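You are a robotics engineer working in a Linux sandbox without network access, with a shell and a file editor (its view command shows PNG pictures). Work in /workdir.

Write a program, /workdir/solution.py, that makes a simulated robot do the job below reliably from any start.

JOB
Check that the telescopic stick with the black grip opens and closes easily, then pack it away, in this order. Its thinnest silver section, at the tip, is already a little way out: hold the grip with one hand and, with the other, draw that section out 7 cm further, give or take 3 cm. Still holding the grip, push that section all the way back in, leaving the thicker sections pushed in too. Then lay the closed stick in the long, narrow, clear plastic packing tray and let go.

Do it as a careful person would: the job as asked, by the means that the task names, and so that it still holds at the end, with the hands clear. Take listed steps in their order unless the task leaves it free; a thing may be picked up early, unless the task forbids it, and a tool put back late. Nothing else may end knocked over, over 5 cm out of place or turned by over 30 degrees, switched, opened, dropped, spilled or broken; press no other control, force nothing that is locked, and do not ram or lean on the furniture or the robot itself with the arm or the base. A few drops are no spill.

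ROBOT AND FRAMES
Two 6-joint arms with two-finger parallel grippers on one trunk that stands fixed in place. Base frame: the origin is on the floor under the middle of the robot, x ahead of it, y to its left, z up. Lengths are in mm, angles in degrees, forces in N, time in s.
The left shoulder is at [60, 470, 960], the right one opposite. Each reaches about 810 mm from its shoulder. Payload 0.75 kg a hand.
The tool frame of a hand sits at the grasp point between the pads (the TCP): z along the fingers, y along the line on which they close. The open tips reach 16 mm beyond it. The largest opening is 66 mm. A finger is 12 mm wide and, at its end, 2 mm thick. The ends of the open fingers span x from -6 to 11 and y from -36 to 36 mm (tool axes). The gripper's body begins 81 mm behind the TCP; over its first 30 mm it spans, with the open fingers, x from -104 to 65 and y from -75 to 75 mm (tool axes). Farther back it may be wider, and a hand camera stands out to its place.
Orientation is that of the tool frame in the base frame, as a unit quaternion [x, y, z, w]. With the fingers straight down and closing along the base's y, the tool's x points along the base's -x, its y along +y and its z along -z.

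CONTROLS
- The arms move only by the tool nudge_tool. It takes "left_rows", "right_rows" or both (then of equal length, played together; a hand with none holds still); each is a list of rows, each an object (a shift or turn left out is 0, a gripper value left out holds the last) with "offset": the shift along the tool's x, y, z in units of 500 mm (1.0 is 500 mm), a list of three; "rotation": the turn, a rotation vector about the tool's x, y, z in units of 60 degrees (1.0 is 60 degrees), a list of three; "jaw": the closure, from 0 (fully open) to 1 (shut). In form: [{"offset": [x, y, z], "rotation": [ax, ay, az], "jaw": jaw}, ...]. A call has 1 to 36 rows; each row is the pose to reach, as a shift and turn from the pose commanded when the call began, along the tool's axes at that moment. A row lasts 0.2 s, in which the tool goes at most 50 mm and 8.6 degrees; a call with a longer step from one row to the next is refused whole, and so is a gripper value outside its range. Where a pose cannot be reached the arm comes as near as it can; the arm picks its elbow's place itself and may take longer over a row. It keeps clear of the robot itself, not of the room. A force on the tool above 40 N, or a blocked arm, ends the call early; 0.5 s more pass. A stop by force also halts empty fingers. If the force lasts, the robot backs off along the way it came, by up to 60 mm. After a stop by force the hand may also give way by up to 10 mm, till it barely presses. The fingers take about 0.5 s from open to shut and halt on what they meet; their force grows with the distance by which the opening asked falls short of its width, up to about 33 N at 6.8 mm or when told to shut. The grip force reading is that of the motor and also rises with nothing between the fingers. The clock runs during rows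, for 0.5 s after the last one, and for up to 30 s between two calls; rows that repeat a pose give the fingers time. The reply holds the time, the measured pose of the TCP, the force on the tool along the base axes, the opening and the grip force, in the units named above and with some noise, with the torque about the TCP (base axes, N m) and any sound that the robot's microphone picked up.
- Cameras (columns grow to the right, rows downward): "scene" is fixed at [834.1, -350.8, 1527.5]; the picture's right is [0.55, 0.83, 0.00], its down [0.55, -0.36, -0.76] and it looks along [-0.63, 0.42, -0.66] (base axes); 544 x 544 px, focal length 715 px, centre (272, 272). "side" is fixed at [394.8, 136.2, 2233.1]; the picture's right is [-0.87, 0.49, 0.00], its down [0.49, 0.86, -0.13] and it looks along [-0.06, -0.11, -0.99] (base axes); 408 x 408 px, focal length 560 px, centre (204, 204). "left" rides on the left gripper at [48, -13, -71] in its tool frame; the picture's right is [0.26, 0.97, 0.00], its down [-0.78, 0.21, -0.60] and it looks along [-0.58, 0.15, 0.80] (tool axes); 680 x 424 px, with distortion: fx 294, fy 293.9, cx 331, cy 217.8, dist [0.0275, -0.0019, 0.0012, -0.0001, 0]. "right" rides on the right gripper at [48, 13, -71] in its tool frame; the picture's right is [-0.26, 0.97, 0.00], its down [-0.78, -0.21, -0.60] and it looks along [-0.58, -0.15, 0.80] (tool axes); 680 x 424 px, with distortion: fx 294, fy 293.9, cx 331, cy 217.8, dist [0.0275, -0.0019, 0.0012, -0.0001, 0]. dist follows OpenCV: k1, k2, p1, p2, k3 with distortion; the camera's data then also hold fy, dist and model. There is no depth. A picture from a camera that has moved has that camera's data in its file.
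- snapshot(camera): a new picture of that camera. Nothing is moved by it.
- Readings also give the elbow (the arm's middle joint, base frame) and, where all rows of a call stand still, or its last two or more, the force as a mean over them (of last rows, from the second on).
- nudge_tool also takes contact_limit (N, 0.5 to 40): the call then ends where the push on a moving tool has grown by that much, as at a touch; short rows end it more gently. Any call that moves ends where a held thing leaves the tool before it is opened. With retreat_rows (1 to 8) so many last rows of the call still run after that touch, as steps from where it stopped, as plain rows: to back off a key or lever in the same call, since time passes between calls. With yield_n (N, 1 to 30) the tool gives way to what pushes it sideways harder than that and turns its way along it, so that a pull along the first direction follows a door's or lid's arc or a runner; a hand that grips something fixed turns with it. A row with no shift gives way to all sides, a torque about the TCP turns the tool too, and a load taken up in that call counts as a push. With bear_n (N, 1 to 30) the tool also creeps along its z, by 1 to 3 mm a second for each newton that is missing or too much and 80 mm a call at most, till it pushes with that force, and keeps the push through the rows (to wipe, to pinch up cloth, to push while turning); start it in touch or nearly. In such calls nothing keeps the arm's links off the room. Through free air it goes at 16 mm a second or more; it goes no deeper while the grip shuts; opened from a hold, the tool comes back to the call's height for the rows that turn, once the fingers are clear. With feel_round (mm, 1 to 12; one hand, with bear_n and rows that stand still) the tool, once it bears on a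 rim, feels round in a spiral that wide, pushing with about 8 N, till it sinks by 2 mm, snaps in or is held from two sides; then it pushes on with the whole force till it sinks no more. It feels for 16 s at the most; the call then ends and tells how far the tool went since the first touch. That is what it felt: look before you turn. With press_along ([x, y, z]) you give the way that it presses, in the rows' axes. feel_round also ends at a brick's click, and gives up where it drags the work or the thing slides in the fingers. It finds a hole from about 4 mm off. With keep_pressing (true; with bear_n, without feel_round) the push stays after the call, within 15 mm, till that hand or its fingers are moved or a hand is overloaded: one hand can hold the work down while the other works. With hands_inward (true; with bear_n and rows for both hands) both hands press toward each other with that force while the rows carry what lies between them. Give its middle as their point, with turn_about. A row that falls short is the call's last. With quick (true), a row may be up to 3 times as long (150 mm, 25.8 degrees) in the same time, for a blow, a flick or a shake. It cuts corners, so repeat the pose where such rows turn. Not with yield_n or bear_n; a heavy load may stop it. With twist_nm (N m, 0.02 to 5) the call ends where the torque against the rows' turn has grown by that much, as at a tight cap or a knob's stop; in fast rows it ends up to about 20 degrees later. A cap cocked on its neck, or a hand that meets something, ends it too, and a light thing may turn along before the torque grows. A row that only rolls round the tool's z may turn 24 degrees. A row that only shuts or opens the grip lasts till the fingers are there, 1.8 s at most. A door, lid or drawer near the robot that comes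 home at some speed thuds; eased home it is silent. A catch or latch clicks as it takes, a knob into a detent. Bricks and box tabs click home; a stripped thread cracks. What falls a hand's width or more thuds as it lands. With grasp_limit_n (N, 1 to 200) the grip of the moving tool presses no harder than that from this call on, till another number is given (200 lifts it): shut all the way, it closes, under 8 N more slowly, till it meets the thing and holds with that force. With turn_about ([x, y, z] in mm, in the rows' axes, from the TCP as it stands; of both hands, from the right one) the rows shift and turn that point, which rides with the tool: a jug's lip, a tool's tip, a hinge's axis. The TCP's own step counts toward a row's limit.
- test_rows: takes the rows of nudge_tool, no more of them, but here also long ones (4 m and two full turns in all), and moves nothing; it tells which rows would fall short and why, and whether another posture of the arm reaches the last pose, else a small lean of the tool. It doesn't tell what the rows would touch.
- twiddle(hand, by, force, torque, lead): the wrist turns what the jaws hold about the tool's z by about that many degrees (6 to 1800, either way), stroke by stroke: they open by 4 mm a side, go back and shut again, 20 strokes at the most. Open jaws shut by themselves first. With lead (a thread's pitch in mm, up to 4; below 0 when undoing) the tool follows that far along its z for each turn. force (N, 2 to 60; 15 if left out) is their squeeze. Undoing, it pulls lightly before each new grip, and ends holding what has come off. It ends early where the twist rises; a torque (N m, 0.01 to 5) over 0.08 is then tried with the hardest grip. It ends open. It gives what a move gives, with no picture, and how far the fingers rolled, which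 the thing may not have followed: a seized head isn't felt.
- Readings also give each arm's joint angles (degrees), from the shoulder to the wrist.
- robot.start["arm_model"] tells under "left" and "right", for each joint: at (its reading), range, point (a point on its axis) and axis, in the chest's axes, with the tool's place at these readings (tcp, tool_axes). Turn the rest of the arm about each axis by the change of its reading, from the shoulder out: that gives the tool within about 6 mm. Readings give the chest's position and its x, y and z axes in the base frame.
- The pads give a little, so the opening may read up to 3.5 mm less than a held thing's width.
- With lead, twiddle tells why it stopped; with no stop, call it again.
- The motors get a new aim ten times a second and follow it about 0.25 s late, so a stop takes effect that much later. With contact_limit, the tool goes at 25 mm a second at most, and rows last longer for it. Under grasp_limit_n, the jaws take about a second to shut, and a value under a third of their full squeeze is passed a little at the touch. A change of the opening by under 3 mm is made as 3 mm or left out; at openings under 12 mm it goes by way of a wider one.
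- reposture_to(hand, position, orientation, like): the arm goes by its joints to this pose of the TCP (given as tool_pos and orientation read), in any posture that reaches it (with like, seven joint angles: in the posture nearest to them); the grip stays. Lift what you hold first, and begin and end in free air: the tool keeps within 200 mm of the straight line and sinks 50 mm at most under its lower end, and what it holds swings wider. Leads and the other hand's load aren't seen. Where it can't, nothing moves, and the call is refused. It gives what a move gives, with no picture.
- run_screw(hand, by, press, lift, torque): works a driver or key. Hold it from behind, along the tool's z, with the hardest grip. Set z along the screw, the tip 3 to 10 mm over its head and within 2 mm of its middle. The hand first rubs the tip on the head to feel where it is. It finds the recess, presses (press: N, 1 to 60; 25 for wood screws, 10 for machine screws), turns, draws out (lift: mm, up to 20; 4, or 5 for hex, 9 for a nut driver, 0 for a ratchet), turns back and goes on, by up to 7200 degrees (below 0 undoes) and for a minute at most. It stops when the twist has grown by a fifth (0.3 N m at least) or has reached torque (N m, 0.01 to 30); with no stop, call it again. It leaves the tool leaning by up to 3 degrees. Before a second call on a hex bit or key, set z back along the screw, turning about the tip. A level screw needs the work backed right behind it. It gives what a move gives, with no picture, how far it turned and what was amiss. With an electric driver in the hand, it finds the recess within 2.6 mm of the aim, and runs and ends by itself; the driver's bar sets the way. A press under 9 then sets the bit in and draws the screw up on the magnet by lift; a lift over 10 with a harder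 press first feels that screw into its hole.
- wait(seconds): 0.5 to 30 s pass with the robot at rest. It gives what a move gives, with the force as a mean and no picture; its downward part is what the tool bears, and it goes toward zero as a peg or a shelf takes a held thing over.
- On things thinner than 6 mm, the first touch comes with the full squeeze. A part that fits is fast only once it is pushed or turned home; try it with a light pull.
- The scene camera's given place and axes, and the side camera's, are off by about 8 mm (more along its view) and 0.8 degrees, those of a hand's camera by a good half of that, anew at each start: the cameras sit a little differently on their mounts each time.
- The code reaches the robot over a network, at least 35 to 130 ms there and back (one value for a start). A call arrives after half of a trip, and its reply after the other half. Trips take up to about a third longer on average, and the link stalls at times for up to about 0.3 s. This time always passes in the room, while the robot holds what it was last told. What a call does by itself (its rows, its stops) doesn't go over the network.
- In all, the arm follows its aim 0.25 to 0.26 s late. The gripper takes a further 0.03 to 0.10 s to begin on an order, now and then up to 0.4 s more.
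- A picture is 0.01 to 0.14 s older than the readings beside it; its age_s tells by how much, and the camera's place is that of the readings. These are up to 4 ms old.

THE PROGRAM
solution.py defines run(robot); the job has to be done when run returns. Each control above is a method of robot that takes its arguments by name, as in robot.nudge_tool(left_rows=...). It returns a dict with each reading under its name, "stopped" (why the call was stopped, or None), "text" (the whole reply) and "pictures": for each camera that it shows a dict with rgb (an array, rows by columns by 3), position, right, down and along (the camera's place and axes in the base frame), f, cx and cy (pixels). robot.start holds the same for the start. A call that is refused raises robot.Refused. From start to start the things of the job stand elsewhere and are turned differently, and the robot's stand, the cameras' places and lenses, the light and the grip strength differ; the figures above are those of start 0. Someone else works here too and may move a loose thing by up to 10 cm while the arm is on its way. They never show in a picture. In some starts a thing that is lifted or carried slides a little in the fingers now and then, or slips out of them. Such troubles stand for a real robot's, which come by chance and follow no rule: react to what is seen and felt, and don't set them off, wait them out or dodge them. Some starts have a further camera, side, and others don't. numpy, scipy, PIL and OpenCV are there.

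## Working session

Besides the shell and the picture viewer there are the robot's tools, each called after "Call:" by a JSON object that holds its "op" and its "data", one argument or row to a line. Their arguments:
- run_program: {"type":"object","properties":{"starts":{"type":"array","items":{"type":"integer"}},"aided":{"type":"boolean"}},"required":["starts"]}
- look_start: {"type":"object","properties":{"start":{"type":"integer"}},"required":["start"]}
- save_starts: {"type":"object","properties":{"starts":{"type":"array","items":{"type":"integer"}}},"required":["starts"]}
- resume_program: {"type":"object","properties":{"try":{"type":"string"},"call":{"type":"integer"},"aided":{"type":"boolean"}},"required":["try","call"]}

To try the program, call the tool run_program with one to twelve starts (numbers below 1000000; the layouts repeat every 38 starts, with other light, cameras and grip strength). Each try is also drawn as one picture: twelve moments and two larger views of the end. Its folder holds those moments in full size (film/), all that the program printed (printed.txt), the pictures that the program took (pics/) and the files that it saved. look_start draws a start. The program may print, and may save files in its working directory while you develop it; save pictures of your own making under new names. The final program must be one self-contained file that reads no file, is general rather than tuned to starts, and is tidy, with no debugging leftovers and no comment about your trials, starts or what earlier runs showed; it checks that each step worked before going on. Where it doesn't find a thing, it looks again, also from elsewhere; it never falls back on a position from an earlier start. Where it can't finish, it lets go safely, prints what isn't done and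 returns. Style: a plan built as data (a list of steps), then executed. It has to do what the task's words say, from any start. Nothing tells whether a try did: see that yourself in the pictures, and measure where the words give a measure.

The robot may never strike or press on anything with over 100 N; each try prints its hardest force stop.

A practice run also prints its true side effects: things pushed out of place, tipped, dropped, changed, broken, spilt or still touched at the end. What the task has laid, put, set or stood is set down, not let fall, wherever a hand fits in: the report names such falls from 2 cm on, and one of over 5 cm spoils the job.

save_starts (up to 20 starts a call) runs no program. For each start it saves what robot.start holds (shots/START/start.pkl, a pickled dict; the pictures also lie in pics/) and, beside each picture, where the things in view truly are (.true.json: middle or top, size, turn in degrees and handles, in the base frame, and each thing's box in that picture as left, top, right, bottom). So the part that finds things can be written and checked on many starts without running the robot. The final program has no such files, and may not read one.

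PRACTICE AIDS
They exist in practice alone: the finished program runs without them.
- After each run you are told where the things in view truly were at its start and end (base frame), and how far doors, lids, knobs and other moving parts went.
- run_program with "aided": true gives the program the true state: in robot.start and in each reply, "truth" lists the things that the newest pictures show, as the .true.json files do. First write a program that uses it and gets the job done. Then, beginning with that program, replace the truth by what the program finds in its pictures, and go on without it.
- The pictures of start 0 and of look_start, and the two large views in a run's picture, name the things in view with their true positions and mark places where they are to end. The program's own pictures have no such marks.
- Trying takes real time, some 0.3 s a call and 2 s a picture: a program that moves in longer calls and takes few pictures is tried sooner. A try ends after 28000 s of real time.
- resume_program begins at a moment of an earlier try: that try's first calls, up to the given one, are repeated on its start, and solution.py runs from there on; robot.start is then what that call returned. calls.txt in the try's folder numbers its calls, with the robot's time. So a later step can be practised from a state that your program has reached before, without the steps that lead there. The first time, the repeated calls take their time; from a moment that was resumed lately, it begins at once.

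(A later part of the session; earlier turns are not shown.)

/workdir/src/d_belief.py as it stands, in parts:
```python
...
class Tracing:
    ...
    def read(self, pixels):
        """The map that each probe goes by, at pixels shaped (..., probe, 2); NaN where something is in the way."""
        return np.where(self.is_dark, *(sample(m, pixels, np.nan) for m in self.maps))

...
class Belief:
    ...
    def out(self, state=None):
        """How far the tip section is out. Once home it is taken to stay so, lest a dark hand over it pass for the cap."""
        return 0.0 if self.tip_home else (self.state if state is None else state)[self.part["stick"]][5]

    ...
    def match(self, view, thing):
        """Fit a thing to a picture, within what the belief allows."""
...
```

```bash
cd /workdir; cat src/b_arms.py src/e_planner.py
```

```text
# ---------------------------------------------------------------- arms

UPPER_ARM, ELBOW_OFFSET, FOREARM, WRIST_TO_TCP = 300.0, 59.55, 300.0, 200.0
JOINT_LOW = np.array([-170, -95, 24, -170, 14, -168])
JOINT_HIGH = np.array([170, 66, 172, 170, 116, 168])
HAND_TO_TOOL = np.array([[0.0, 0, 1], [0, 1, 0], [-1, 0, 0]])
COMPLIANCE = np.array([0, 0.4, 0.25, 0, 0, 0])     # degrees per N m
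USUAL_PLAY = np.array([0.25, 1.7, 0.65, 0.3, 0.2, 0.3])
FULL_OPENING = 66.0
FINGERTIP = 16.0


@dataclass
class Pose:
    p: np.ndarray
    R: np.ndarray

    def __matmul__(self, other):
        return Pose(self.p + self.R @ other.p, self.R @ other.R)

    def inverse(self):
        return Pose(-self.R.T @ self.p, self.R.T)

    def carry(self, points):
        return self.p + points @ self.R.T

    def shifted(self, by):
        return Pose(self.p + by, self.R)

    def gap(self, other):
        """Distance (mm) and angle (degrees) to another pose."""
        return np.linalg.norm(other.p - self.p), np.linalg.norm(turn_of(self.R.T @ other.R))

    def towards(self, other, share):
        return Pose(self.p + share * (other.p - self.p), self.R @ turn(share * turn_of(self.R.T @ other.R)))


def off_by(pose, goal):
    """The distance between two poses, in which height counts for less."""
    return np.linalg.norm((goal.p - pose.p) * [1, 1, 0.7])


def straddling(yaw, pitch):
    """Tool axes for fingers that close across a level line, with the camera looking and the fingers leaning along it."""
    return turn(Z * yaw) @ turn(-Y * pitch) @ np.diag([-1.0, 1, -1])


def as_row(origin, pose):
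    move = origin.inverse() @ pose
    return {"offset": (move.p / 500).tolist(), "rotation": (turn_of(move.R) / 60).tolist()}


def shoulder_load(q):
    """Friction grows as the arm leans forward."""
    return 1 + 0.8 * np.sin(np.radians(max(q[1], 0)))


class Arm:
    """Kinematics of one arm, and the commands that get it to a pose in spite of the friction in its joints."""

    def __init__(self, name, readings):
        self.name = name
        self.sign = -1 if name == "left" else 1
        self.shoulder = np.array(readings["arm_model"][name]["point"][1]) + [0, 0, readings["chest position"][2]]
        self.play, self.lead = np.zeros(6), np.zeros(6)
        self.wary = False
        self.read(readings)

    def read(self, readings):
        self.pose = Pose(np.array(readings[self.name + "_tool_pos"], float),
                         Rotation.from_quat(readings[self.name + "_orientation"]).as_matrix())
        self.width, self.force = readings[self.name + "_gripper_width"], np.array(readings[self.name + "_ft_force"])
        self.joints = self.solve(self.pose)

    def recover(self):
        """After a stop, the load on shoulder and elbow tells how far their commands lie off."""
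        def wrist(q):
            return self.tool(q).carry(-WRIST_TO_TCP * Z)

        torques = np.array([wrist(self.joints + e) - wrist(self.joints) for e in np.eye(6)]) @ self.force / np.radians(1000)
        self.lead, self.wary = np.clip(-COMPLIANCE * torques, -self.play_at(self.joints) / 2, self.play_at(self.joints) / 2), True

    def play_at(self, q):
        """How far each joint's command can move before the joint does."""
        return self.play * shoulder_load(q)

    def links(self, q):
        """Top corner of the upper arm, and the tool's pose."""
        waist = turn(Z * self.sign * q[0])
        upper, fore = waist @ turn(Y * q[1]), waist @ turn(Y * (q[1] + q[2] - 90))
        corner = self.shoulder + upper[:, 2] * UPPER_ARM
        wrist = corner + upper[:, 0] * ELBOW_OFFSET + fore[:, 0] * FOREARM
        hand = fore @ turn(X * self.sign * q[3]) @ turn(Y * q[4]) @ turn(X * self.sign * q[5])
        return corner, Pose(wrist + hand[:, 0] * WRIST_TO_TCP, hand @ HAND_TO_TOOL)

    def tool(self, q):
        return self.links(q)[1]

    def solve(self, pose):
        """Joint angles for a pose; the arm is straight where the pose is too far."""
        wrist = pose.p - pose.R[:, 2] * WRIST_TO_TCP - self.shoulder
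        span, upper = np.linalg.norm(wrist), np.hypot(UPPER_ARM, ELBOW_OFFSET)
        rise = np.degrees(np.arcsin(wrist[2] / span))
        at_shoulder, at_wrist = (np.degrees(np.arccos(min(1.0, (a * a + span * span - b * b) / (2 * a * span))))
                                 for a, b in ((upper, FOREARM), (FOREARM, upper)))
        lean = 90 - np.degrees(np.arctan2(ELBOW_OFFSET, UPPER_ARM)) - rise - at_shoulder
        bend = 90 - lean - rise + at_wrist
        fore = turn(Z * yaw_of(wrist)) @ turn(Y * (lean + bend - 90))
        roll, pitch, spin = Rotation.from_matrix(fore.T @ pose.R @ HAND_TO_TOOL.T).as_euler("XYX", degrees=True)
        return np.array([self.sign * yaw_of(wrist), lean, bend, self.sign * roll, pitch, self.sign * spin])

    def line(self, pose, step):
        """Joint angles along the straight way to a pose."""
        distance, angle = self.pose.gap(pose)
        count = int(np.ceil(max(distance / step, angle / min(5.5, step / 4), 1)))
        return [self.solve(self.pose.towards(pose, k / count)) for k in range(1, count + 1)]

    def swing(self, q):
        """Joint angles along an even turn of all joints to q."""
        start = self.joints
        fine = [self.tool(start + (q - start) * share) for share in np.linspace(0, 1, 21)]
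        distance, angle = 20 * np.max([a.gap(b) for a, b in zip(fine, fine[1:])], axis=0)
        count = int(np.ceil(max(distance / 28, angle / 5.5, 1)))
        return [start + (q - start) * k / count for k in range(1, count + 1)]

    def legs(self, path):
        """Where the arm is nearly straight, the friction of shoulder and elbow together reads as a collision.

        So in short moves, and in all moves once the arm has been stopped, they take turns, the lifting one first.
        """
        legs = [[self.joints]]
        take_turns = self.wary or abs(path[-1][1] - self.joints[1]) < 3
        for before, q in zip([self.joints] + path, path):
            change = q - before
            if take_turns and change[1] * change[2] < 0 and min(abs(change[1:3])) > 0.04 and q[2] < 58:
                count, lifting = int(np.ceil(abs(change[1]) / 2)), 1 if change[1] < 0 else 2
                lift = change[lifting] / count * (np.eye(6)[lifting] - np.eye(6)[4])
                for foot in before + np.outer(np.arange(count), change / count):
                    legs += [[foot, foot + lift], [foot + lift, foot + change / count]]
                legs.append([q])
            else:
                legs[-1].append(q)
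        return [leg for leg in legs if len(leg) > 1]

    def commands(self, legs, vigour):
        """The tool's commanded poses from the present one on: a moving joint is led by half its play, and then let rest."""
        joints = []
        for leg in legs:
            lead = np.zeros(6)
            for before, q in zip(leg, leg[1:]):
                lead = np.where(np.abs(q - before) > 0.04, np.sign(q - before) * vigour * self.play_at(q) / 2, lead)
                joints.append(q + lead)
            joints.append(joints[-1])
        poses = [self.tool(self.joints + self.lead)]
        for pose in map(self.tool, joints + [legs[-1][-1]]):
            previous = poses[-1]
            distance, angle = previous.gap(pose)
            parts = int(np.ceil(max(distance / 48, angle / 8.2, 1)))
            poses += [previous.towards(pose, part / parts) for part in range(1, parts + 1)]
        return poses


class Body:
    """Moves the two arms. Each motion gives the reason why it ended early, or None."""

    def __init__(self, robot):
        self.robot = robot
        self.left, self.right = Arm("left", robot.start), Arm("right", robot.start)
        self.arms = (self.left, self.right)

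    def other(self, arm):
        return self.right if arm is self.left else self.left

    def send(self, arm, rows):
        reply = self.robot.nudge_tool(**{arm.name + "_rows": rows})
        for each in self.arms:
            each.read(reply)
        stopped = reply["stopped"] or ("out of reach" if "out of reach" in reply["text"] else None)
        if stopped:
            arm.recover()
        return stopped

    def follow(self, arm, legs, vigour=1.0):
        poses, arm.lead = arm.commands(legs, vigour), np.zeros(6)
        for first in range(0, len(poses) - 1, 36):
            stopped = self.send(arm, [as_row(poses[first], pose) for pose in poses[first + 1:first + 37]])
            if stopped:
                return stopped
        return None

    def glide(self, arm, pose, step=28.0, straight=False, vigour=1.0):
        """Move a hand along a line."""
        path = arm.line(pose, step)
        if np.any(path[-1] < JOINT_LOW - 4) or np.any(path[-1] > JOINT_HIGH + 3):
            return "out of reach"
        return self.follow(arm, [[arm.joints] + path] if straight else arm.legs(path), vigour)

    def swing(self, arm, posture):
        return self.follow(arm, arm.legs(arm.swing(posture)))

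    def settle(self, arm, pose, within=1.5, step=28.0):
        """Go to a pose through free air, and correct until the readings are there."""
        for vigour in (0.9, 0.8, 0.8, 0.7, 0.7):
            stopped = self.glide(arm, pose, step, vigour=vigour)
            if stopped or (off_by(arm.pose, pose) < within and arm.pose.gap(pose)[1] < 0.45 * within):
                break
        return stopped

    def jaws(self, arm, opening):
        row = {"offset": [0, 0, 0], "rotation": [0, 0, 0], "jaw": float(np.clip(1 - opening / FULL_OPENING, 0, 1))}
        return self.send(arm, [row, row])

    def measure_play(self, arm):
        """Rock the joints to and fro: what a joint falls short on the way back is its play."""
        rock = np.array([1.5, -4.0, -3.0, 2.0, 2.5, 2.0])
        for way in (1, -1):
            start = arm.joints
            if self.follow(arm, [[start + way * rock * share for share in np.linspace(0, 1, 4)]]):
                return
        measured = (np.abs(rock) - np.abs(arm.joints - start)) / shoulder_load(start)
        arm.play = (USUAL_PLAY + np.clip(measured, 0.5 * USUAL_PLAY, 1.6 * USUAL_PLAY)) / 2
        arm.lead = -np.sign(rock) * arm.play_at(start) / 2


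# ---------------------------------------------------------------- choosing holds and places

DRAW = 70.0
BALANCE, CAP_STATION = 20.0, 161.0
HOVER = 35.0
CARRY_HEIGHT = TABLE_TOP + 37
LOW_ELBOW = 1192.0      # a microphone hangs over the left shoulder: that arm works stretched, with its elbow low
RIGHTMOST_TIP = -330.0
REGRASP_COST = 20.0


def rolled(pose, roll):
    return Pose(pose.p, pose.R @ turn(X * roll))


@dataclass(frozen=True)
class Hold:
    """A hand across the stick, its fingertips `bite` past the axis. The left looks toward the tip, the right toward the butt."""
    arm: Arm
    station: float
    pitch: float
    bite: float = 8.0

    def on(self, stick):
        """The hand's pose for a pose of the stick."""
        axes, lean = straddling(0 if self.arm.name == "left" else 180, self.pitch), np.radians(self.pitch)
        behind = FINGERTIP + (5.5 * abs(np.sin(lean)) - self.bite) / np.cos(lean)
        return stick @ Pose(self.station * X - behind * axes[:, 2], axes)

    @property
    def nose(self):
        """How far the hand's body juts out along the stick, the way it looks."""
        lean = np.radians(self.pitch)
        return 104 * np.cos(lean) - (75 if self.pitch > 0 else 135) * np.sin(lean)


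def cheapest(options, cost):
    """The option of least cost, with that cost; the cost is infinite where none will do."""
    return min(((option, cost(option)) for option in options), key=lambda pair: pair[1], default=(None, np.inf))


class Planner:
    def __init__(self, body, belief):
        self.left, self.right, self.belief = body.left, body.right, belief

    def strain(self, arm, *poses):
        """A cost for postures near the joints' limits or with the left elbow high; infinite if out of reach."""
        joints = np.array([self.belief.joints_for(arm, pose) for pose in poses])
        margin = min((joints - JOINT_LOW).min(), (JOINT_HIGH - joints).min())
        if margin < 0:
            return np.inf
        elbow = max(arm.links(q)[0][2] for q in joints) if arm is self.left else 0
        return 1.5 * max(0.0, 8 - margin) + max(0.0, elbow - LOW_ELBOW)

    def pick_cost(self, hold, stick):
        hand = hold.on(stick)
        cramped = max(0.0, 34 - self.belief.gap_to_tray(stick.carry(hold.station * X)))
        return self.strain(hold.arm, hand, hand.shifted(HOVER * Z)) + cramped

    def fitted(self, hold, stick):
        """The hold, and the opening on the way down, that keep the fingers off the table and the tray's walls."""
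        axis = stick.carry(hold.station * X)
        gap = self.belief.gap_to_tray(axis)
        bite = np.clip(axis[2] - TABLE_TOP - (TRAY_HEIGHT - 4 if gap == 0 else 2), 4, hold.bite)
        clear_above = axis[2] - bite > TABLE_TOP + TRAY_HEIGHT + 2
        return replace(hold, bite=bite), 44.0 if clear_above else np.clip(2 * gap - 18, 27, 44)

    # ---- at the tray

    def in_tray(self, above=0.0):
        """The pose of the closed stick in the tray, with its tip toward the robot's right."""
        tray = self.belief.place(self.belief.tray)
        along = -np.sign(tray.R[1, 0]) * tray.R[:, 0]
        middle = tray.p - along * (STICK_REAR + STICK_FRONT) / 2
        return lying(middle[0], middle[1], yaw_of(along), TABLE_TOP + TRAY_FLOOR + GRIP[2] + above)

    def release_place(self, roll, higher=0.0):
        """Where the stick is let go: the fingers do not fit into the tray, and the lower one just clears its rim."""
        return rolled(self.in_tray(9.5 + abs(roll) / 7 + higher) @ Pose(-Y * roll / 14, np.eye(3)), roll)

    def roll_in_tray(self, arm, hand_for):
        """The least roll about the stick with which a hand gets it to the tray, and its cost."""
        return cheapest(range(-12, 51, 4), lambda roll: roll ** 2 / 25 + self.strain(
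            arm, hand_for(self.release_place(roll)), hand_for(self.release_place(roll, 15))))

    def carrying_holds(self):
        """Holds near enough to the balance point for the stick not to droop, each with its cost at the tray."""
        holds = [Hold(self.left, station, pitch) for station in (-12, -28) for pitch in range(-8, 33, 8)]
        holds += [Hold(self.right, station, pitch) for station in (32, 46, 60) for pitch in range(0, 33, 8)]
        return {hold: self.roll_in_tray(hold.arm, hold.on)[1] + 0.1 * abs(hold.station - BALANCE) + hold.pitch ** 2 / 130
                for hold in holds}

    def grips(self):
        """The left hand's holds on the grip that leave room for the other hand, at their cost with or without a new hold later."""
        holds = self.carrying_holds()
        later = min(min(holds.values()), 100) + REGRASP_COST
        return {hold: min(cost, later + hold.pitch ** 2 / 130) for hold, cost in holds.items()
                if hold.arm is self.left and hold.station + hold.nose <= 85}

    def watching(self, arm):
        """A posture in which a free hand's camera sees its own end of the tray."""
        stick = self.in_tray()
        way, station = (1, STICK_REAR) if arm is self.left else (-1, STICK_FRONT)
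        end, along = stick.carry(station * X), yaw_of(way * stick.R[:, 0])

        def pose(option):
            aside, back, pitch = option
            return Pose(end - back * heading(along + way * aside) + 65 * Z, straddling(along + way * aside, pitch))

        option, cost = cheapest(product(range(-20, 71, 10), (45, 75, 105, 150, 200), (0, 15, 28)),
                                lambda o: self.strain(arm, pose(o)) + 0.2 * abs(o[0]) + 0.15 * o[1] + 0.1 * abs(o[2] - 15)
                                + 0.2 * max(0.0, RIGHTMOST_TIP - pose(o).p[1]))
        return self.belief.joints_for(arm, pose(option)) if cost < 60 else None

    # ---- between the table's edge and the tray

    def direct_hold(self, holds, stick):
        """The best hold on the stick as it lies, and what it costs beyond the best of all."""
        hold, cost = cheapest(holds, lambda hold: holds[hold] + self.pick_cost(hold, stick))
        return hold, cost - min(holds.values()) if np.isfinite(cost) else cost

    def work_place(self, holds, stick, way_cost):
        """A place on the bare table where one of the best holds is easily taken."""
        edge, best = self.belief.table_edge(), sorted(holds, key=holds.get)[:4]

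        def cost(place):
            easy = min(holds[hold] + self.pick_cost(hold, place) for hold in best)
            return easy if np.isinf(easy) else (
                easy + way_cost(place) + 0.02 * stick.gap(place)[0] + 0.05 * abs(place.p[0] - edge - 110)
                + np.interp(self.belief.stick_gap(place), (0, 20, 50), (60, 9, 0))
                + 0.2 * max(0.0, RIGHTMOST_TIP + CAP_STATION + DRAW + 30 - place.p[1]))

        places = product((60, 85, 110, 135, 160, 200, 240), range(-190, 220, 12), (-90, -100))
        return cheapest((lying(edge + inward, y, yaw) for inward, y, yaw in places), cost)

    def in_the_way(self, stick, place):
        """Whether the stick would meet the tray if it were slid to a place."""
        room = np.clip(self.belief.stick_gap(stick) - 3, 1, 22)
        return min(self.belief.stick_gap(stick.towards(place, share)) for share in (0, 0.25, 0.5, 0.75, 1)) < room

    def stroke(self, stick, goal):
        """The hold that gets the stick farthest toward a goal, and the place it gets to.

        A hold far from the balance point can only slide the stick, and so cannot take it past the tray.
        """
        holds = [Hold(self.right, *option) for option in product((-20, 32, 60, 90, 118), (8, 20, 32))]
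        holds += [Hold(self.left, *option) for option in product((-75, -45, -20, 0, 32, 60, 90), (-20, -10, 0, 12, 24))]
        nearest = self.belief.table_edge() + 55
        places = [stick.towards(goal, share).shifted(-X * back) for share in np.linspace(0.1, 1, 19) for back in (0, 25, 50)]
        places = [(place, self.in_the_way(stick, place)) for place in places if place.p[0] > nearest and self.belief.stick_gap(place) > 14]
        starts = {hold: self.pick_cost(hold, stick) + 0.04 * abs(hold.station - BALANCE) + hold.pitch ** 2 / 300 for hold in holds}
        options = [(hold, place) for hold in sorted(holds, key=starts.get)[:16] for place, blocked in places
                   if not blocked or abs(hold.station - BALANCE) < 50]
        option, cost = cheapest(options, lambda o: starts[o[0]] + self.pick_cost(*o) + 0.25 * o[1].gap(goal)[0])
        return option if np.isfinite(cost) else None

    def presenting(self, grip, hand_for, stick, farthest):
        """Where to hold the stick out, and the right hand's pitch, so that it gets to the cap all the way."""
        def cost(option):
            place, pitch = option
            shut, drawn = Hold(self.right, CAP_STATION, pitch), Hold(self.right, CAP_STATION + farthest, pitch)
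            if grip.station + grip.nose + shut.nose + 25 > CAP_STATION:
                return np.inf
            return (self.strain(self.left, hand_for(place)) + 0.03 * stick.gap(place)[0] + 0.1 * stick.gap(place)[1]
                    + self.strain(self.right, shut.on(place), shut.on(place).shifted(HOVER * Z), drawn.on(place))
                    + 0.2 * max(0.0, RIGHTMOST_TIP - drawn.on(place).p[1]) + 0.1 * pitch
                    + 0.3 * max(0.0, 30 - self.belief.stick_gap(place)))

        edge = self.belief.table_edge()
        places = [lying(edge + inward, stick.p[1] + aside, -90, CARRY_HEIGHT)
                  for inward in range(70, 231, 20) for aside in range(-120, 100, 15)]
        return cheapest(product(places, (16, 24, 32)), cost)
```

```bash
cd /workdir; cat src/c_sight.py; cat dev/trace.py dev/hook.py dev/summ.py dev/kin.py dev/sub.py
```

```text
# ---------------------------------------------------------------- pictures and shapes

TABLE_TOP = 930.0
DARK_EDGE, PALE_LINE, PALE_PATCH = range(3)
PROBE = np.dtype([("part", "U12"), ("kind", int), ("slides", bool), ("point", float, 3), ("outward", float, 3),
                  ("tangent", float, 3), ("inner", float), ("outer", float), ("half", float)])

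# The stick, in mm from the middle of its thickest section toward the tip: (from, to, radius there, radius here).
GRIP = (-134.2, 13.4, 10.15, 10.15)
COLLARS = (132.6, 152.4, 8.85, 5.2)
CAP = (157.0, 167.8, 7.0, 7.0)
TUBE_RADIUS, TIP_RADIUS = 8.2, 4.3
STICK_REAR, STICK_FRONT = -140.0, 174.0

# The tray, in mm from the middle of its foot.
TRAY_HALF_LENGTH, TRAY_HALF_WIDTH, TRAY_HEIGHT = 163.7, 17.2, 14.6
TRAY_RIBS, RIB_HEIGHT, TRAY_FLOOR = (-110.0, -20.0, 70.0, 135.0), 2.7, 4.3

# A finger's outline in tool axes, y counted from its pad: front edge, the two corners of its end, back edge.
FINGER = np.array([[12.5, 17.5, -20.0], [5.7, 0.3, 16.0], [-4.5, 0.1, 16.0], [-20.0, 4.3, -30.0]])


class View:
    """One picture, as maps of how dark and how colourless each pixel is compared with the wooden top."""

    def __init__(self, name, picture):
        self.name = name
        axes = np.column_stack([picture["right"], picture["down"], picture["along"]])
        self.given = Pose(np.array(picture["position"], float), Rotation.from_matrix(axes).as_matrix())
        self.focal = np.array([picture["f"], picture.get("fy") or picture["f"]])
        self.centre = np.array([picture["cx"], picture["cy"]])
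        self.bulge = picture["dist"][:2] if picture.get("dist") is not None else (0.0, 0.0)
        rgb = cv2.GaussianBlur(np.asarray(picture["rgb"], np.float32), (0, 0), 0.7)
        red, blue = rgb[..., 0], rgb[..., 2]
        warmth, chroma = 2 * red - blue, (red - blue) / (red + blue + 10)
        wood = (chroma > 0.1) & (red > 0.6 * np.percentile(red, 97))
        wood_warmth, wood_chroma = (np.median(m[wood]) if wood.any() else d for m, d in ((warmth, 280), (chroma, 0.25)))
        self.dark = np.clip((1 - np.sqrt(np.clip(warmth / wood_warmth, 0, 1))) / 0.7, 0, 1).astype(np.float32)
        self.pale = (np.clip(1 - chroma / wood_chroma, -0.2, 1) * np.clip((0.62 - self.dark) / 0.15, 0, 1)).astype(np.float32)

    def pixels(self, points):
        """Where points, given in the camera's axes, show in the picture."""
        flat = np.clip(points[..., :2] / np.maximum(points[..., 2:], 2.0), -4, 4)
        r2 = np.minimum((flat ** 2).sum(-1, keepdims=True), 3.0)
        return self.centre + self.focal * flat * (1 + self.bulge[0] * r2 + self.bulge[1] * r2 * r2)


def sample(image, pixels, beyond=0.0):
    grid = pixels.reshape(-1, pixels.shape[-2], 2).astype(np.float32)
    return cv2.remap(image, grid, None, cv2.INTER_LINEAR, borderValue=beyond).reshape(pixels.shape[:-1])


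def probes(part, kind, points, outward, tangent, inner, outer, half=0.0):
    """Points on an outline, each with the distances at which the thing and its surroundings are expected."""
    made = np.zeros(len(points), PROBE)
    for name, value in zip(PROBE.names, (part, kind, part == "cap", points, outward, tangent, inner, outer, half)):
        made[name] = value
    return made


def radius_at(station):
    return GRIP[2] if station < GRIP[1] else TUBE_RADIUS if station < COLLARS[0] else CAP[2]


def stick_outline(eye, out):
    """Probes of the stick as seen from `eye` (in its own axes), with its tip section `out` mm out."""
    near = unit(eye * [0, 1, 1])
    across = np.cross(X, near)

    def radial(angles):
        return np.outer(np.cos(angles), near) + np.outer(np.sin(angles), across)

    def sides(part, shape, count, shift):
        start, end, r0, r1 = shape
        slope = (r1 - r0) / (end - start)
        graze = np.arccos(np.clip((r0 + slope * (eye[0] - shift - start)) / (eye @ near), -0.8, 0.8))
        along = (np.arange(count) + 0.5) / count * (end - start)
        return [probes(part, DARK_EDGE, np.outer(start + along, X) + np.outer(r0 + slope * along, way), way,
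                       unit(X + slope * way), r1 / 2, 5.0) for way in radial([graze, -graze])]

    def end(part, at, facing, radius, neck, shift):
        angles = np.radians([-45, -22, 0, 22, 45])
        if (eye[0] - shift - at) * facing < 0 or neck:
            radius = radius if (eye[0] - shift - at) * facing < 0 else neck
            return probes(part, DARK_EDGE, at * X + radius * radial(angles), facing * X, radial(angles + np.pi / 2), 4.0, 6.0)
        ways = -radial(np.radians([-65, -50, 50, 65]))
        return probes(part, DARK_EDGE, at * X + radius * ways, ways, np.cross(X, ways), 3.0, 5.0)

    tube = np.outer(np.linspace(GRIP[1] + 10, COLLARS[0] - 10, 7), X) + 0.7 * TUBE_RADIUS * near
    return np.concatenate([
        *sides("grip", GRIP, 14, 0), *sides("collars", COLLARS, 3, 0), *sides("cap", CAP, 3, out),
        end("butt", GRIP[0], -1, GRIP[2] - 1, 0, 0), end("grip end", GRIP[1], 1, GRIP[3] - 0.5, TUBE_RADIUS, 0),
        end("collars", COLLARS[0], -1, COLLARS[2], TUBE_RADIUS, 0), end("cap", CAP[1], 1, CAP[3], 0, out),
        *([end("collars", COLLARS[1], 1, COLLARS[3], TIP_RADIUS, 0)] if out > 12 else []),
        *(probes("tube", PALE_PATCH, tube, way * across, X, 0.0, TUBE_RADIUS + 6) for way in (1, -1))])


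def tray_outline(eye, out):
    made = []
    for way in (1, -1):
        side = np.outer(np.linspace(-0.95, 0.95, 20) * TRAY_HALF_LENGTH, X) + [0, way * TRAY_HALF_WIDTH, TRAY_HEIGHT]
        end = np.outer(np.linspace(-11, 11, 6), Y) + [way * TRAY_HALF_LENGTH, 0, TRAY_HEIGHT]
        ribs = np.array([[x, y * way, RIB_HEIGHT] for x in TRAY_RIBS for y in (-8, -2, 5)])
        made += [probes("rim", PALE_LINE, side, way * Y, X, 5.0, 7.0, 1.0),
                 probes("ends", PALE_LINE, end, way * X, Y, 5.0, 9.0, 1.0),
                 probes("ribs", PALE_LINE, ribs, way * X, Y, 0.0, 10.0, 3.0)]
    return np.concatenate(made)


def finger_corners(opening, way):
    return (FINGER + Y * opening / 2) * [1, way, 1]


def finger_hull(opening, way):
    root = np.array([[24.0, 3, -42], [22, 34, -42], [-34, 8, -70], [-34, 34, -70]])
    return np.vstack([finger_corners(opening, way), (root + Y * opening / 2) * [1, way, 1]])


def finger_outline(opening):
    made = []
    for way in (1, -1):
        front, first, second, back = finger_corners(opening, way)
        for part, start, end, shares, outward in (("front", first, front, np.linspace(0.08, 0.6, 7), X + Z / 3),
                                                  ("end", first, second, np.linspace(0.25, 0.75, 4), -way * Y + Z),
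                                                  ("back", second, back, np.linspace(0.08, 0.6, 7), -way * Y)):
            made.append(probes(f"{part} {way}", DARK_EDGE, start + np.outer(shares, end - start), unit(outward),
                               unit(end - start), 3.0, 4.0))
    return np.concatenate(made)
import pickle
np.set_printoptions(precision=1,suppress=True,linewidth=200)
class Spy:
    """dev wrapper: logs every call"""
    def __init__(s,robot): s._r=robot; s.start=robot.start; s.Refused=robot.Refused; s.log=[('start',{},robot.start)]; s.last=robot.start
    def __getattr__(s,n):
        f=getattr(s._r,n)
        def call(**k):
            r=f(**k); s.log.append((n,k,r)); s.last=r
            if r['stopped'] or 'out of reach' in r['text']: print('  !!',len(s.log)-1,(r['stopped'] or '')[11:75],[l for l in r['text'].split('\n') if 'reach' in l])
            return r
        return call
    def save(s): pickle.dump(s.log,open('log.pkl','wb'))
def truth(rep,name):
    t=rep['truth']
    for x in (t if isinstance(t,list) else t['things']):
        if x['name']==name: return x

# ---- dev hook
import traceback
def _show(m): return f"{'' if m.good else 'BAD '}{m.found()}/{m.in_sight()} x{m.found(*CROSSWISE)}/{m.in_sight(*CROSSWISE)} c{m.contrast:.2f} s{m.surprise:.1f}"
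_run=run; _obs=Belief.observe; _upd=Belief.update; _R=[None]; _L=[]
def _observe(self,view,thing):
    m=_obs(self,view,thing); _L.append(f'{view.name}:{_show(m)}'); return m
Belief.observe=_observe
def _truth(name):
    for e in _R[0].log[::-1][:5]:
        if 'truth' in e[2]:
            x=truth(e[2],name)
            if x: return x
def _update(self,views,thing):
    _L.clear(); r=_upd(self,views,thing); s=''
    if thing.anchor is not None:
        P=self.place(thing); s=f'{P.p} yaw{yaw_of(P.R[:,0]):.1f}'
        if thing is self.stick: s+=f' dip{-np.degrees(np.arcsin(P.R[2,0])):.1f} out{self.out():.1f}'
        t=_truth('telescopic stick' if thing is self.stick else 'clear packing tray')
        if t:
            s+=f' |T {np.array(t["centre"],float)} yaw{t["yaw"]}'
            tip=_truth('stick tip section') if thing is self.stick else None
            if tip: d=np.array(tip['centre'],float)-t['centre']; s+=f' tip{np.linalg.norm(d):.1f} dz{d[2]:.1f}'
    print(f'   #{len(_R[0].log)-1} {thing.name} {s}\n        '+' | '.join(_L)); return r
Belief.update=_update
def _wrap(cls,name):
    f=getattr(cls,name)
    def g(self,*a,**k):
        def d(x): return f'{x.arm.name} {x.station:.0f} p{x.pitch}' if isinstance(x,Hold) else f'{x.p}' if isinstance(x,Pose) else x.name if isinstance(x,Arm) else str(x)
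        print(f' > #{len(_R[0].log)-1} {name}',*map(d,a)); r=f(self,*a,**k)
        if name in('close_on',): print('   width',a[0].arm.width,'force',_R[0].last.get(a[0].arm.name+'_grasp_force'))
        return r
    setattr(cls,name,g)
for _n in ('close_on','let_go','carry','slide_tip','lift','set_down'): _wrap(Job,_n)
_mv=Job.move
def _move(self,arm,pose,*a,**k):
    n=len(_R[0].log); _mv(self,arm,pose,*a,**k); h=self.belief.hand(arm); l=_R[0].log[-1][2]
    print(f'   #{len(_R[0].log)-1} move {arm.name} {pose.p} miss{h.p-pose.p} {h.gap(pose)[1]:.1f}deg n{len(_R[0].log)-n} F{np.array(l[arm.name+"_ft_force"])} elbow{arm.links(arm.joints)[0][2]:.0f}')
Job.move=_move
def _step(f):
    def g(job):
        t=[e[2]['time_s'] for e in _R[0].log if 'time_s' in e[2]][-1]
        print(f'== {f.__name__} #{len(_R[0].log)-1} t{t} cal{sorted(job.belief.calibrated)} '+(f"play {job.left.play} {job.right.play}" if f.__name__=="find" else "")); f(job)
    return g
for _s in PLAN: _s.action=_step(_s.action)
def run(robot):
    import io,contextlib
    _R[0]=robot=Spy(robot); buf=io.StringIO()
    try:
        with contextlib.redirect_stdout(buf):
            try: _run(robot)
            except Exception: traceback.print_exc(file=buf)
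    finally:
        open('dbg.txt','w').write(buf.getvalue()); robot.save()
        print('\n'.join(l for l in buf.getvalue().split('\n') if not l.startswith(('   ',' > ','== ')) )[-1500:])
import sys,re,glob,numpy as np
np.set_printoptions(precision=1,suppress=True,linewidth=200)
for d in [d for a in sys.argv[1:] for d in sorted(glob.glob(f'/workdir/runs/{a}*'))]:
    L=open(d+'/dbg.txt').read().split('\n'); txt='\n'.join(L)
    holds=[re.sub(r'.*close_on (\w)\w+ (\S+) (\S+)',r'\1\2\3',l) for l in L if 'close_on' in l]
    def T(l):
        m=re.search(r'\|T \[(.*?)\] yaw(\S+)',l); return m and (np.array(m[1].split(),float),float(m[2]))
    k=[i for i,l in enumerate(L) if 'let_go' in l]; rel=''
    if k:
        s=[l for l in L[:k[-1]] if re.match(r'   #\d+ stick',l)][-1]; t=[T(l) for l in L[:k[-1]] if re.match(r'   #\d+ tray',l) and T(l)]
        if T(s) and t:
            a=np.radians(t[-1][1]); u=np.array([np.cos(a),np.sin(a),0]); u*=-np.sign(u[1]); v=T(s)[0]-t[-1][0]
            rel=f'rel along{v@u+17:.1f} across{v@np.cross([0,0,1],u):.1f} drop{T(s)[0][2]-945:.0f}'
    miss=[np.linalg.norm(np.array(m.split(),float)) for m in re.findall(r'miss\[(.*?)\]',txt)]
    f=re.findall(r'force ([\d.]+)',txt)
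    print(d.split('/')[-1],'side' if 'side:' in txt else 'NOSIDE',f'F{f[0] if f else 0}',' '.join(holds),rel,f'maxmiss{max(miss+[0]):.0f}',re.findall(r'cal(\[.*?\])',txt)[-1].replace("'",''),'stops',txt.count('!!'))
    for l in L:
        if l.startswith(('Setback','Not done','Trace')): print('    ',l[:150])
import numpy as np
from scipy.spatial.transform import Rotation as Rot
def rot(ax,deg): return Rot.from_euler(ax,deg,degrees=True).as_matrix()
TOOL=np.array([[0,0,1.],[0,1,0],[-1,0,0]])
UP,OFF,FORE,HAND=300.,59.55,300.,200.
L1=np.hypot(UP,OFF); BEND=np.degrees(np.arctan2(OFF,UP))
SH={'left':np.array([60,470,960.]),'right':np.array([60,-470,960.])}; SG={'left':-1,'right':1}
def frames(h,q):
    s=SG[h]; A=rot('z',s*q[0]); B=A@rot('y',q[1]); corner=SH[h]+B@[0,0,UP]; el=corner+B@[OFF,0,0]
    C=A@rot('y',q[1]+q[2]-90); wr=el+C[:,0]*FORE; D=C@rot('x',s*q[3]); E=D@rot('y',q[4]); F=E@rot('x',s*q[5])
    return dict(B=B,corner=corner,el=el,C=C,D=D,wr=wr,E=E,R=F@TOOL,p=wr+F[:,0]*HAND)
def fk(h,q): f=frames(h,q); return f['p'],f['R']
def ik(h,p,R):
    s=SG[h]; w=p-R[:,2]*HAND-SH[h]; d=np.linalg.norm(w)
    if d>L1+FORE-.01: return None
    el=np.degrees(np.arctan2(w[2],np.hypot(*w[:2])))
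    a=np.degrees(np.arccos((L1**2+d*d-FORE**2)/(2*L1*d))); b=np.degrees(np.arccos((FORE**2+d*d-L1**2)/(2*FORE*d)))
    q1=s*np.degrees(np.arctan2(w[1],w[0])); q2=90-BEND-el-a; q3=90-q2-(el-b)
    M=(rot('z',s*q1)@rot('y',q2+q3-90)).T@R@TOOL.T
    e=Rot.from_matrix(M).as_euler('XYX',degrees=True)
    return np.array([q1,q2,q3,s*e[0],e[1],s*e[2]])
def box(o,R,lo,hi,step=10):
    ax=[np.linspace(a,b,max(2,int((b-a)/step)+1)) for a,b in zip(lo,hi)]
    P=np.stack(np.meshgrid(*ax,indexing='ij'),-1); m=np.ones(P.shape[:3],bool); m[1:-1,1:-1,1:-1]=False
    return o+P[m]@R.T
def cloud(h,q):
    f=frames(h,q)
    return dict(upper=np.vstack([box(SH[h],f['B'],(-17,-17,0),(17,17,300)),box(f['corner'],f['B'],(-18,-25,-25),(20,25,18)),box(f['corner'],f['B'],(20,-44,-20),(75,44,18))]),
      fore=np.vstack([box(f['el'],f['C'],(-15,-49,-17),(45,49,17)),box(f['el'],f['C'],(45,-30,-17),(65,30,17)),box(f['el'],f['C'],(60,-16,-16),(150,16,16)),box(f['el'],f['C'],(140,-20,-48),(200,20,20)),box(f['el'],f['D'],(200,-27,-20),(316,27,20))]),
      wrist=box(f['wr'],f['E'],(-15,-28,-20),(75,28,42)),
      hand=np.vstack([box(f['p'],f['R'],(-22,-75,-130),(22,75,-75)),box(f['p'],f['R'],(-104,-22,-135),(-20,22,-75)),box(f['p'],f['R'],(31,-30,-88),(65,30,-54)),box(f['p'],f['R'],(-10,-40,-75),(12,40,16))]))
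MIC=[((-212,241,1305),(-202,249,1293),38,'foam'),((-180,266,1266),(-140,297,1217),26,'body'),((-140,297,1217),(-127,307,1201),20,'body'),((-121,312,1194),(-106,324,1175),6,'plug'),
 ((-106,324,1175),(-87,341,1155),3,'lead'),((-87,341,1155),(-90,380,1150),3,'lead'),((-90,380,1150),(-108,440,1205),6,'lead'),((-108,440,1205),(-99,491,1327),6,'lead'),
 ((-167,296,1285),(-151,411,1368),16,'bracket'),((-151,411,1368),(163,905,1310),24,'boom')]
def clear(q,S,h='left'):
    best=(1e9,None,None); o=np.array([S[0],S[1],0.])
    for part,P in cloud(h,q).items():
        for a,b,r,n in MIC:
            a=np.array(a)+o;b=np.array(b)+o; t=np.clip((P-a)@(b-a)/((b-a)@(b-a)),0,1)
            d=np.linalg.norm(P-a-t[:,None]*(b-a),axis=1).min()-r
            if d<best[0]: best=(round(d),part,n)
    return best
def hold_rot(u,pitch,roll):
    """u: horizontal unit vector along which tool -x looks; roll about u"""
    yaw=np.degrees(np.arctan2(u[1],u[0]))
    return rot('z',yaw)@rot('x',roll)@rot('y',-pitch)@np.diag([-1.,1,-1])
def sub(p,old,new):
    s=open(p).read(); assert s.count(old)==1,(p,old,s.count(old)); open(p,'w').write(s.replace(old,new))
a='src/a_head.py'; b='src/b_arms.py'; c='src/c_sight.py'; d='src/d_belief.py'; e='src/e_planner.py'; f='src/f_job.py'
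```

```bash
cd /workdir; python3 - <<'E'
import glob,re
for d in sorted(glob.glob('runs/0[12][0-9]_*')):
    try: L=open(d+'/dbg.txt').read().split('\n')
    except: continue
    if d<'runs/015': continue
    last=None; out={}
    for l in L:
        m=re.match(r'   #\d+ stick .* out(\S+)',l)
        if m:
            last=float(m[1]); out.setdefault('first',last)
        if l.startswith('== hold_out'): out.setdefault('hold',last)
        if l.startswith(' > ') and 'carry' in l and 'hold' in out and 'draw' not in out: out.setdefault('lifted',last)
        if l.startswith('== draw_tip'): out.setdefault('draw',last)
    print(d[5:],out)
E
ls runs/025*
```

```text
015_start0 {'first': 34.1, 'hold': 34.5, 'draw': 34.6}
015_start1 {'first': 34.8, 'hold': 35.1, 'lifted': 35.1, 'draw': 35.0}
015_start11 {'first': 34.8, 'hold': 34.9, 'lifted': 35.0, 'draw': 35.4}
015_start12 {'first': 33.6, 'hold': 34.3, 'lifted': 34.3, 'draw': 34.3}
015_start13 {'first': 34.3, 'hold': 35.0, 'lifted': 34.9, 'draw': 34.8}
015_start14 {'first': 35.6, 'hold': 34.9, 'lifted': 34.8, 'draw': 34.7}
015_start16 {'first': 34.9, 'hold': 34.6, 'lifted': 34.5, 'draw': 34.3}
015_start17 {'first': 34.9, 'hold': 35.1, 'lifted': 35.0, 'draw': 35.0}
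015_start4 {'first': 34.3, 'hold': 34.8, 'lifted': 34.9, 'draw': 34.9}
015_start5 {'first': 34.4, 'hold': 34.2, 'lifted': 34.3, 'draw': 34.4}
015_start6 {'first': 34.8, 'hold': 35.3, 'lifted': 35.4, 'draw': 35.5}
015_start7 {'first': 35.1, 'hold': 35.1, 'lifted': 35.1, 'draw': 35.3}
016_start12230 {'first': 34.3, 'hold': 34.4, 'lifted': 34.4, 'draw': 34.4}
016_start152025 {'first': 35.3, 'hold': 34.5, 'lifted': 34.5, 'draw': 34.5}
016_start2121 {'first': 35.4, 'hold': 35.0, 'lifted': 35.0, 'draw': 34.9}
016_start29549 {'first': 34.3, 'hold': 34.6, 'lifted': 34.7, 'draw': 34.6}
016_start342026 {'first': 35.4, 'hold': 35.3, 'lifted': 35.3, 'draw': 35.2}
016_start3859 {'first': 34.6, 'hold': 34.5, 'draw': 34.4}
016_start456028 {'first': 34.1, 'hold': 34.5, 'lifted': 34.5, 'draw': 34.5}
016_start57024 {'first': 33.7, 'hold': 34.3, 'lifted': 34.2, 'draw': 34.2}
016_start666 {'first': 34.7, 'hold': 35.0, 'lifted': 35.0, 'draw': 34.7}
016_start760030 {'first': 35.1, 'hold': 34.7, 'lifted': 34.7, 'draw': 34.6}
016_start9522 {'first': 35.1, 'hold': 34.1, 'lifted': 34.2, 'draw': 34.4}
018_start0 {'first': 34.1, 'hold': 34.4, 'lifted': 34.6, 'draw': 34.6}
018_start1 {'first': 34.8, 'hold': 35.2, 'lifted': 35.1, 'draw': 35.1}
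018_start2 {'first': 34.6, 'hold': 34.7, 'lifted': 34.8, 'draw': 34.8}
018_start4 {'first': 34.3, 'hold': 34.9, 'lifted': 35.0, 'draw': 35.0}
018_start5 {'first': 34.5, 'hold': 34.3, 'lifted': 34.3, 'draw': 34.3}
018_start6 {'first': 34.8, 'hold': 35.2, 'lifted': 35.5, 'draw': 35.5}
019_start11 {'first': 34.8, 'hold': 35.1, 'lifted': 35.1, 'draw': 35.1}
019_start12 {'first': 33.7, 'hold': 34.2, 'lifted': 34.3, 'draw': 34.3}
019_start13 {'first': 34.3, 'hold': 34.9, 'lifted': 34.8, 'draw': 34.7}
019_start14 {'first': 35.6, 'hold': 34.8, 'lifted': 34.8, 'draw': 34.7}
019_start16 {'first': 34.9, 'hold': 34.7, 'lifted': 34.6, 'draw': 34.0}
019_start6 {'first': 34.8, 'hold': 35.4, 'lifted': 35.4, 'draw': 35.5}
019_start8 {'first': 34.9, 'hold': 35.2, 'draw': 35.2}
020_start11 {'first': 34.8, 'hold': 35.1, 'lifted': 35.0, 'draw': 35.1}
020_start2 {'first': 34.6, 'hold': 34.7, 'lifted': 34.8, 'draw': 34.9}
020_start20 {'first': 34.5, 'hold': 34.5, 'lifted': 34.5, 'draw': 34.5}
020_start22 {'first': 35.6, 'hold': 35.1, 'lifted': 35.1, 'draw': 35.0}
020_start23 {'first': 34.8, 'hold': 34.9, 'lifted': 34.9, 'draw': 34.9}
020_start24 {'first': 34.9, 'hold': 34.5, 'lifted': 34.8, 'draw': 34.8}
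021_start10 {'first': 34.9, 'hold': 34.8, 'lifted': 34.8, 'draw': 34.6}
021_start19 {'first': 35.1, 'hold': 34.6, 'lifted': 34.6, 'draw': 34.8}
021_start2 {'first': 34.6, 'hold': 34.6, 'lifted': 34.7, 'draw': 34.9}
021_start22 {'first': 35.6, 'hold': 34.7, 'lifted': 34.8, 'draw': 34.8}
021_start26 {'first': 34.7, 'hold': 34.3, 'lifted': 34.4, 'draw': 34.7}
021_start33 {'first': 35.4, 'hold': 34.6, 'lifted': 34.6, 'draw': 34.7}
021_start41 {'first': 34.7, 'hold': 35.2, 'lifted': 35.2, 'draw': 35.0}
021_start456028 {'first': 34.5, 'hold': 34.6, 'lifted': 34.6, 'draw': 34.6}
021_start53 {'first': 34.9, 'hold': 34.9, 'lifted': 35.0, 'draw': 35.0}
021_start56 {'first': 35.4, 'hold': 35.1, 'lifted': 35.0, 'draw': 34.9}
025_start3030 {'first': 48.0, 'hold': 35.9, 'draw': 35.9}
025_start3032 {'first': 35.2, 'hold': 34.8, 'lifted': 34.7, 'draw': 34.8}
025_start3075 {'first': 36.1, 'hold': 34.9, 'draw': 34.9}
runs/025_start3030:
calls.txt
cases.pkl
dbg.txt
film
film.png
log.pkl
pics
printed.txt
solution.py

runs/025_start3032:
calls.txt
cases.pkl
dbg.txt
film
film.png
log.pkl
pics
printed.txt
solution.py

runs/025_start3075:
calls.txt
cases.pkl
dbg.txt
film
film.png
log.pkl
pics
printed.txt
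solution.py
```

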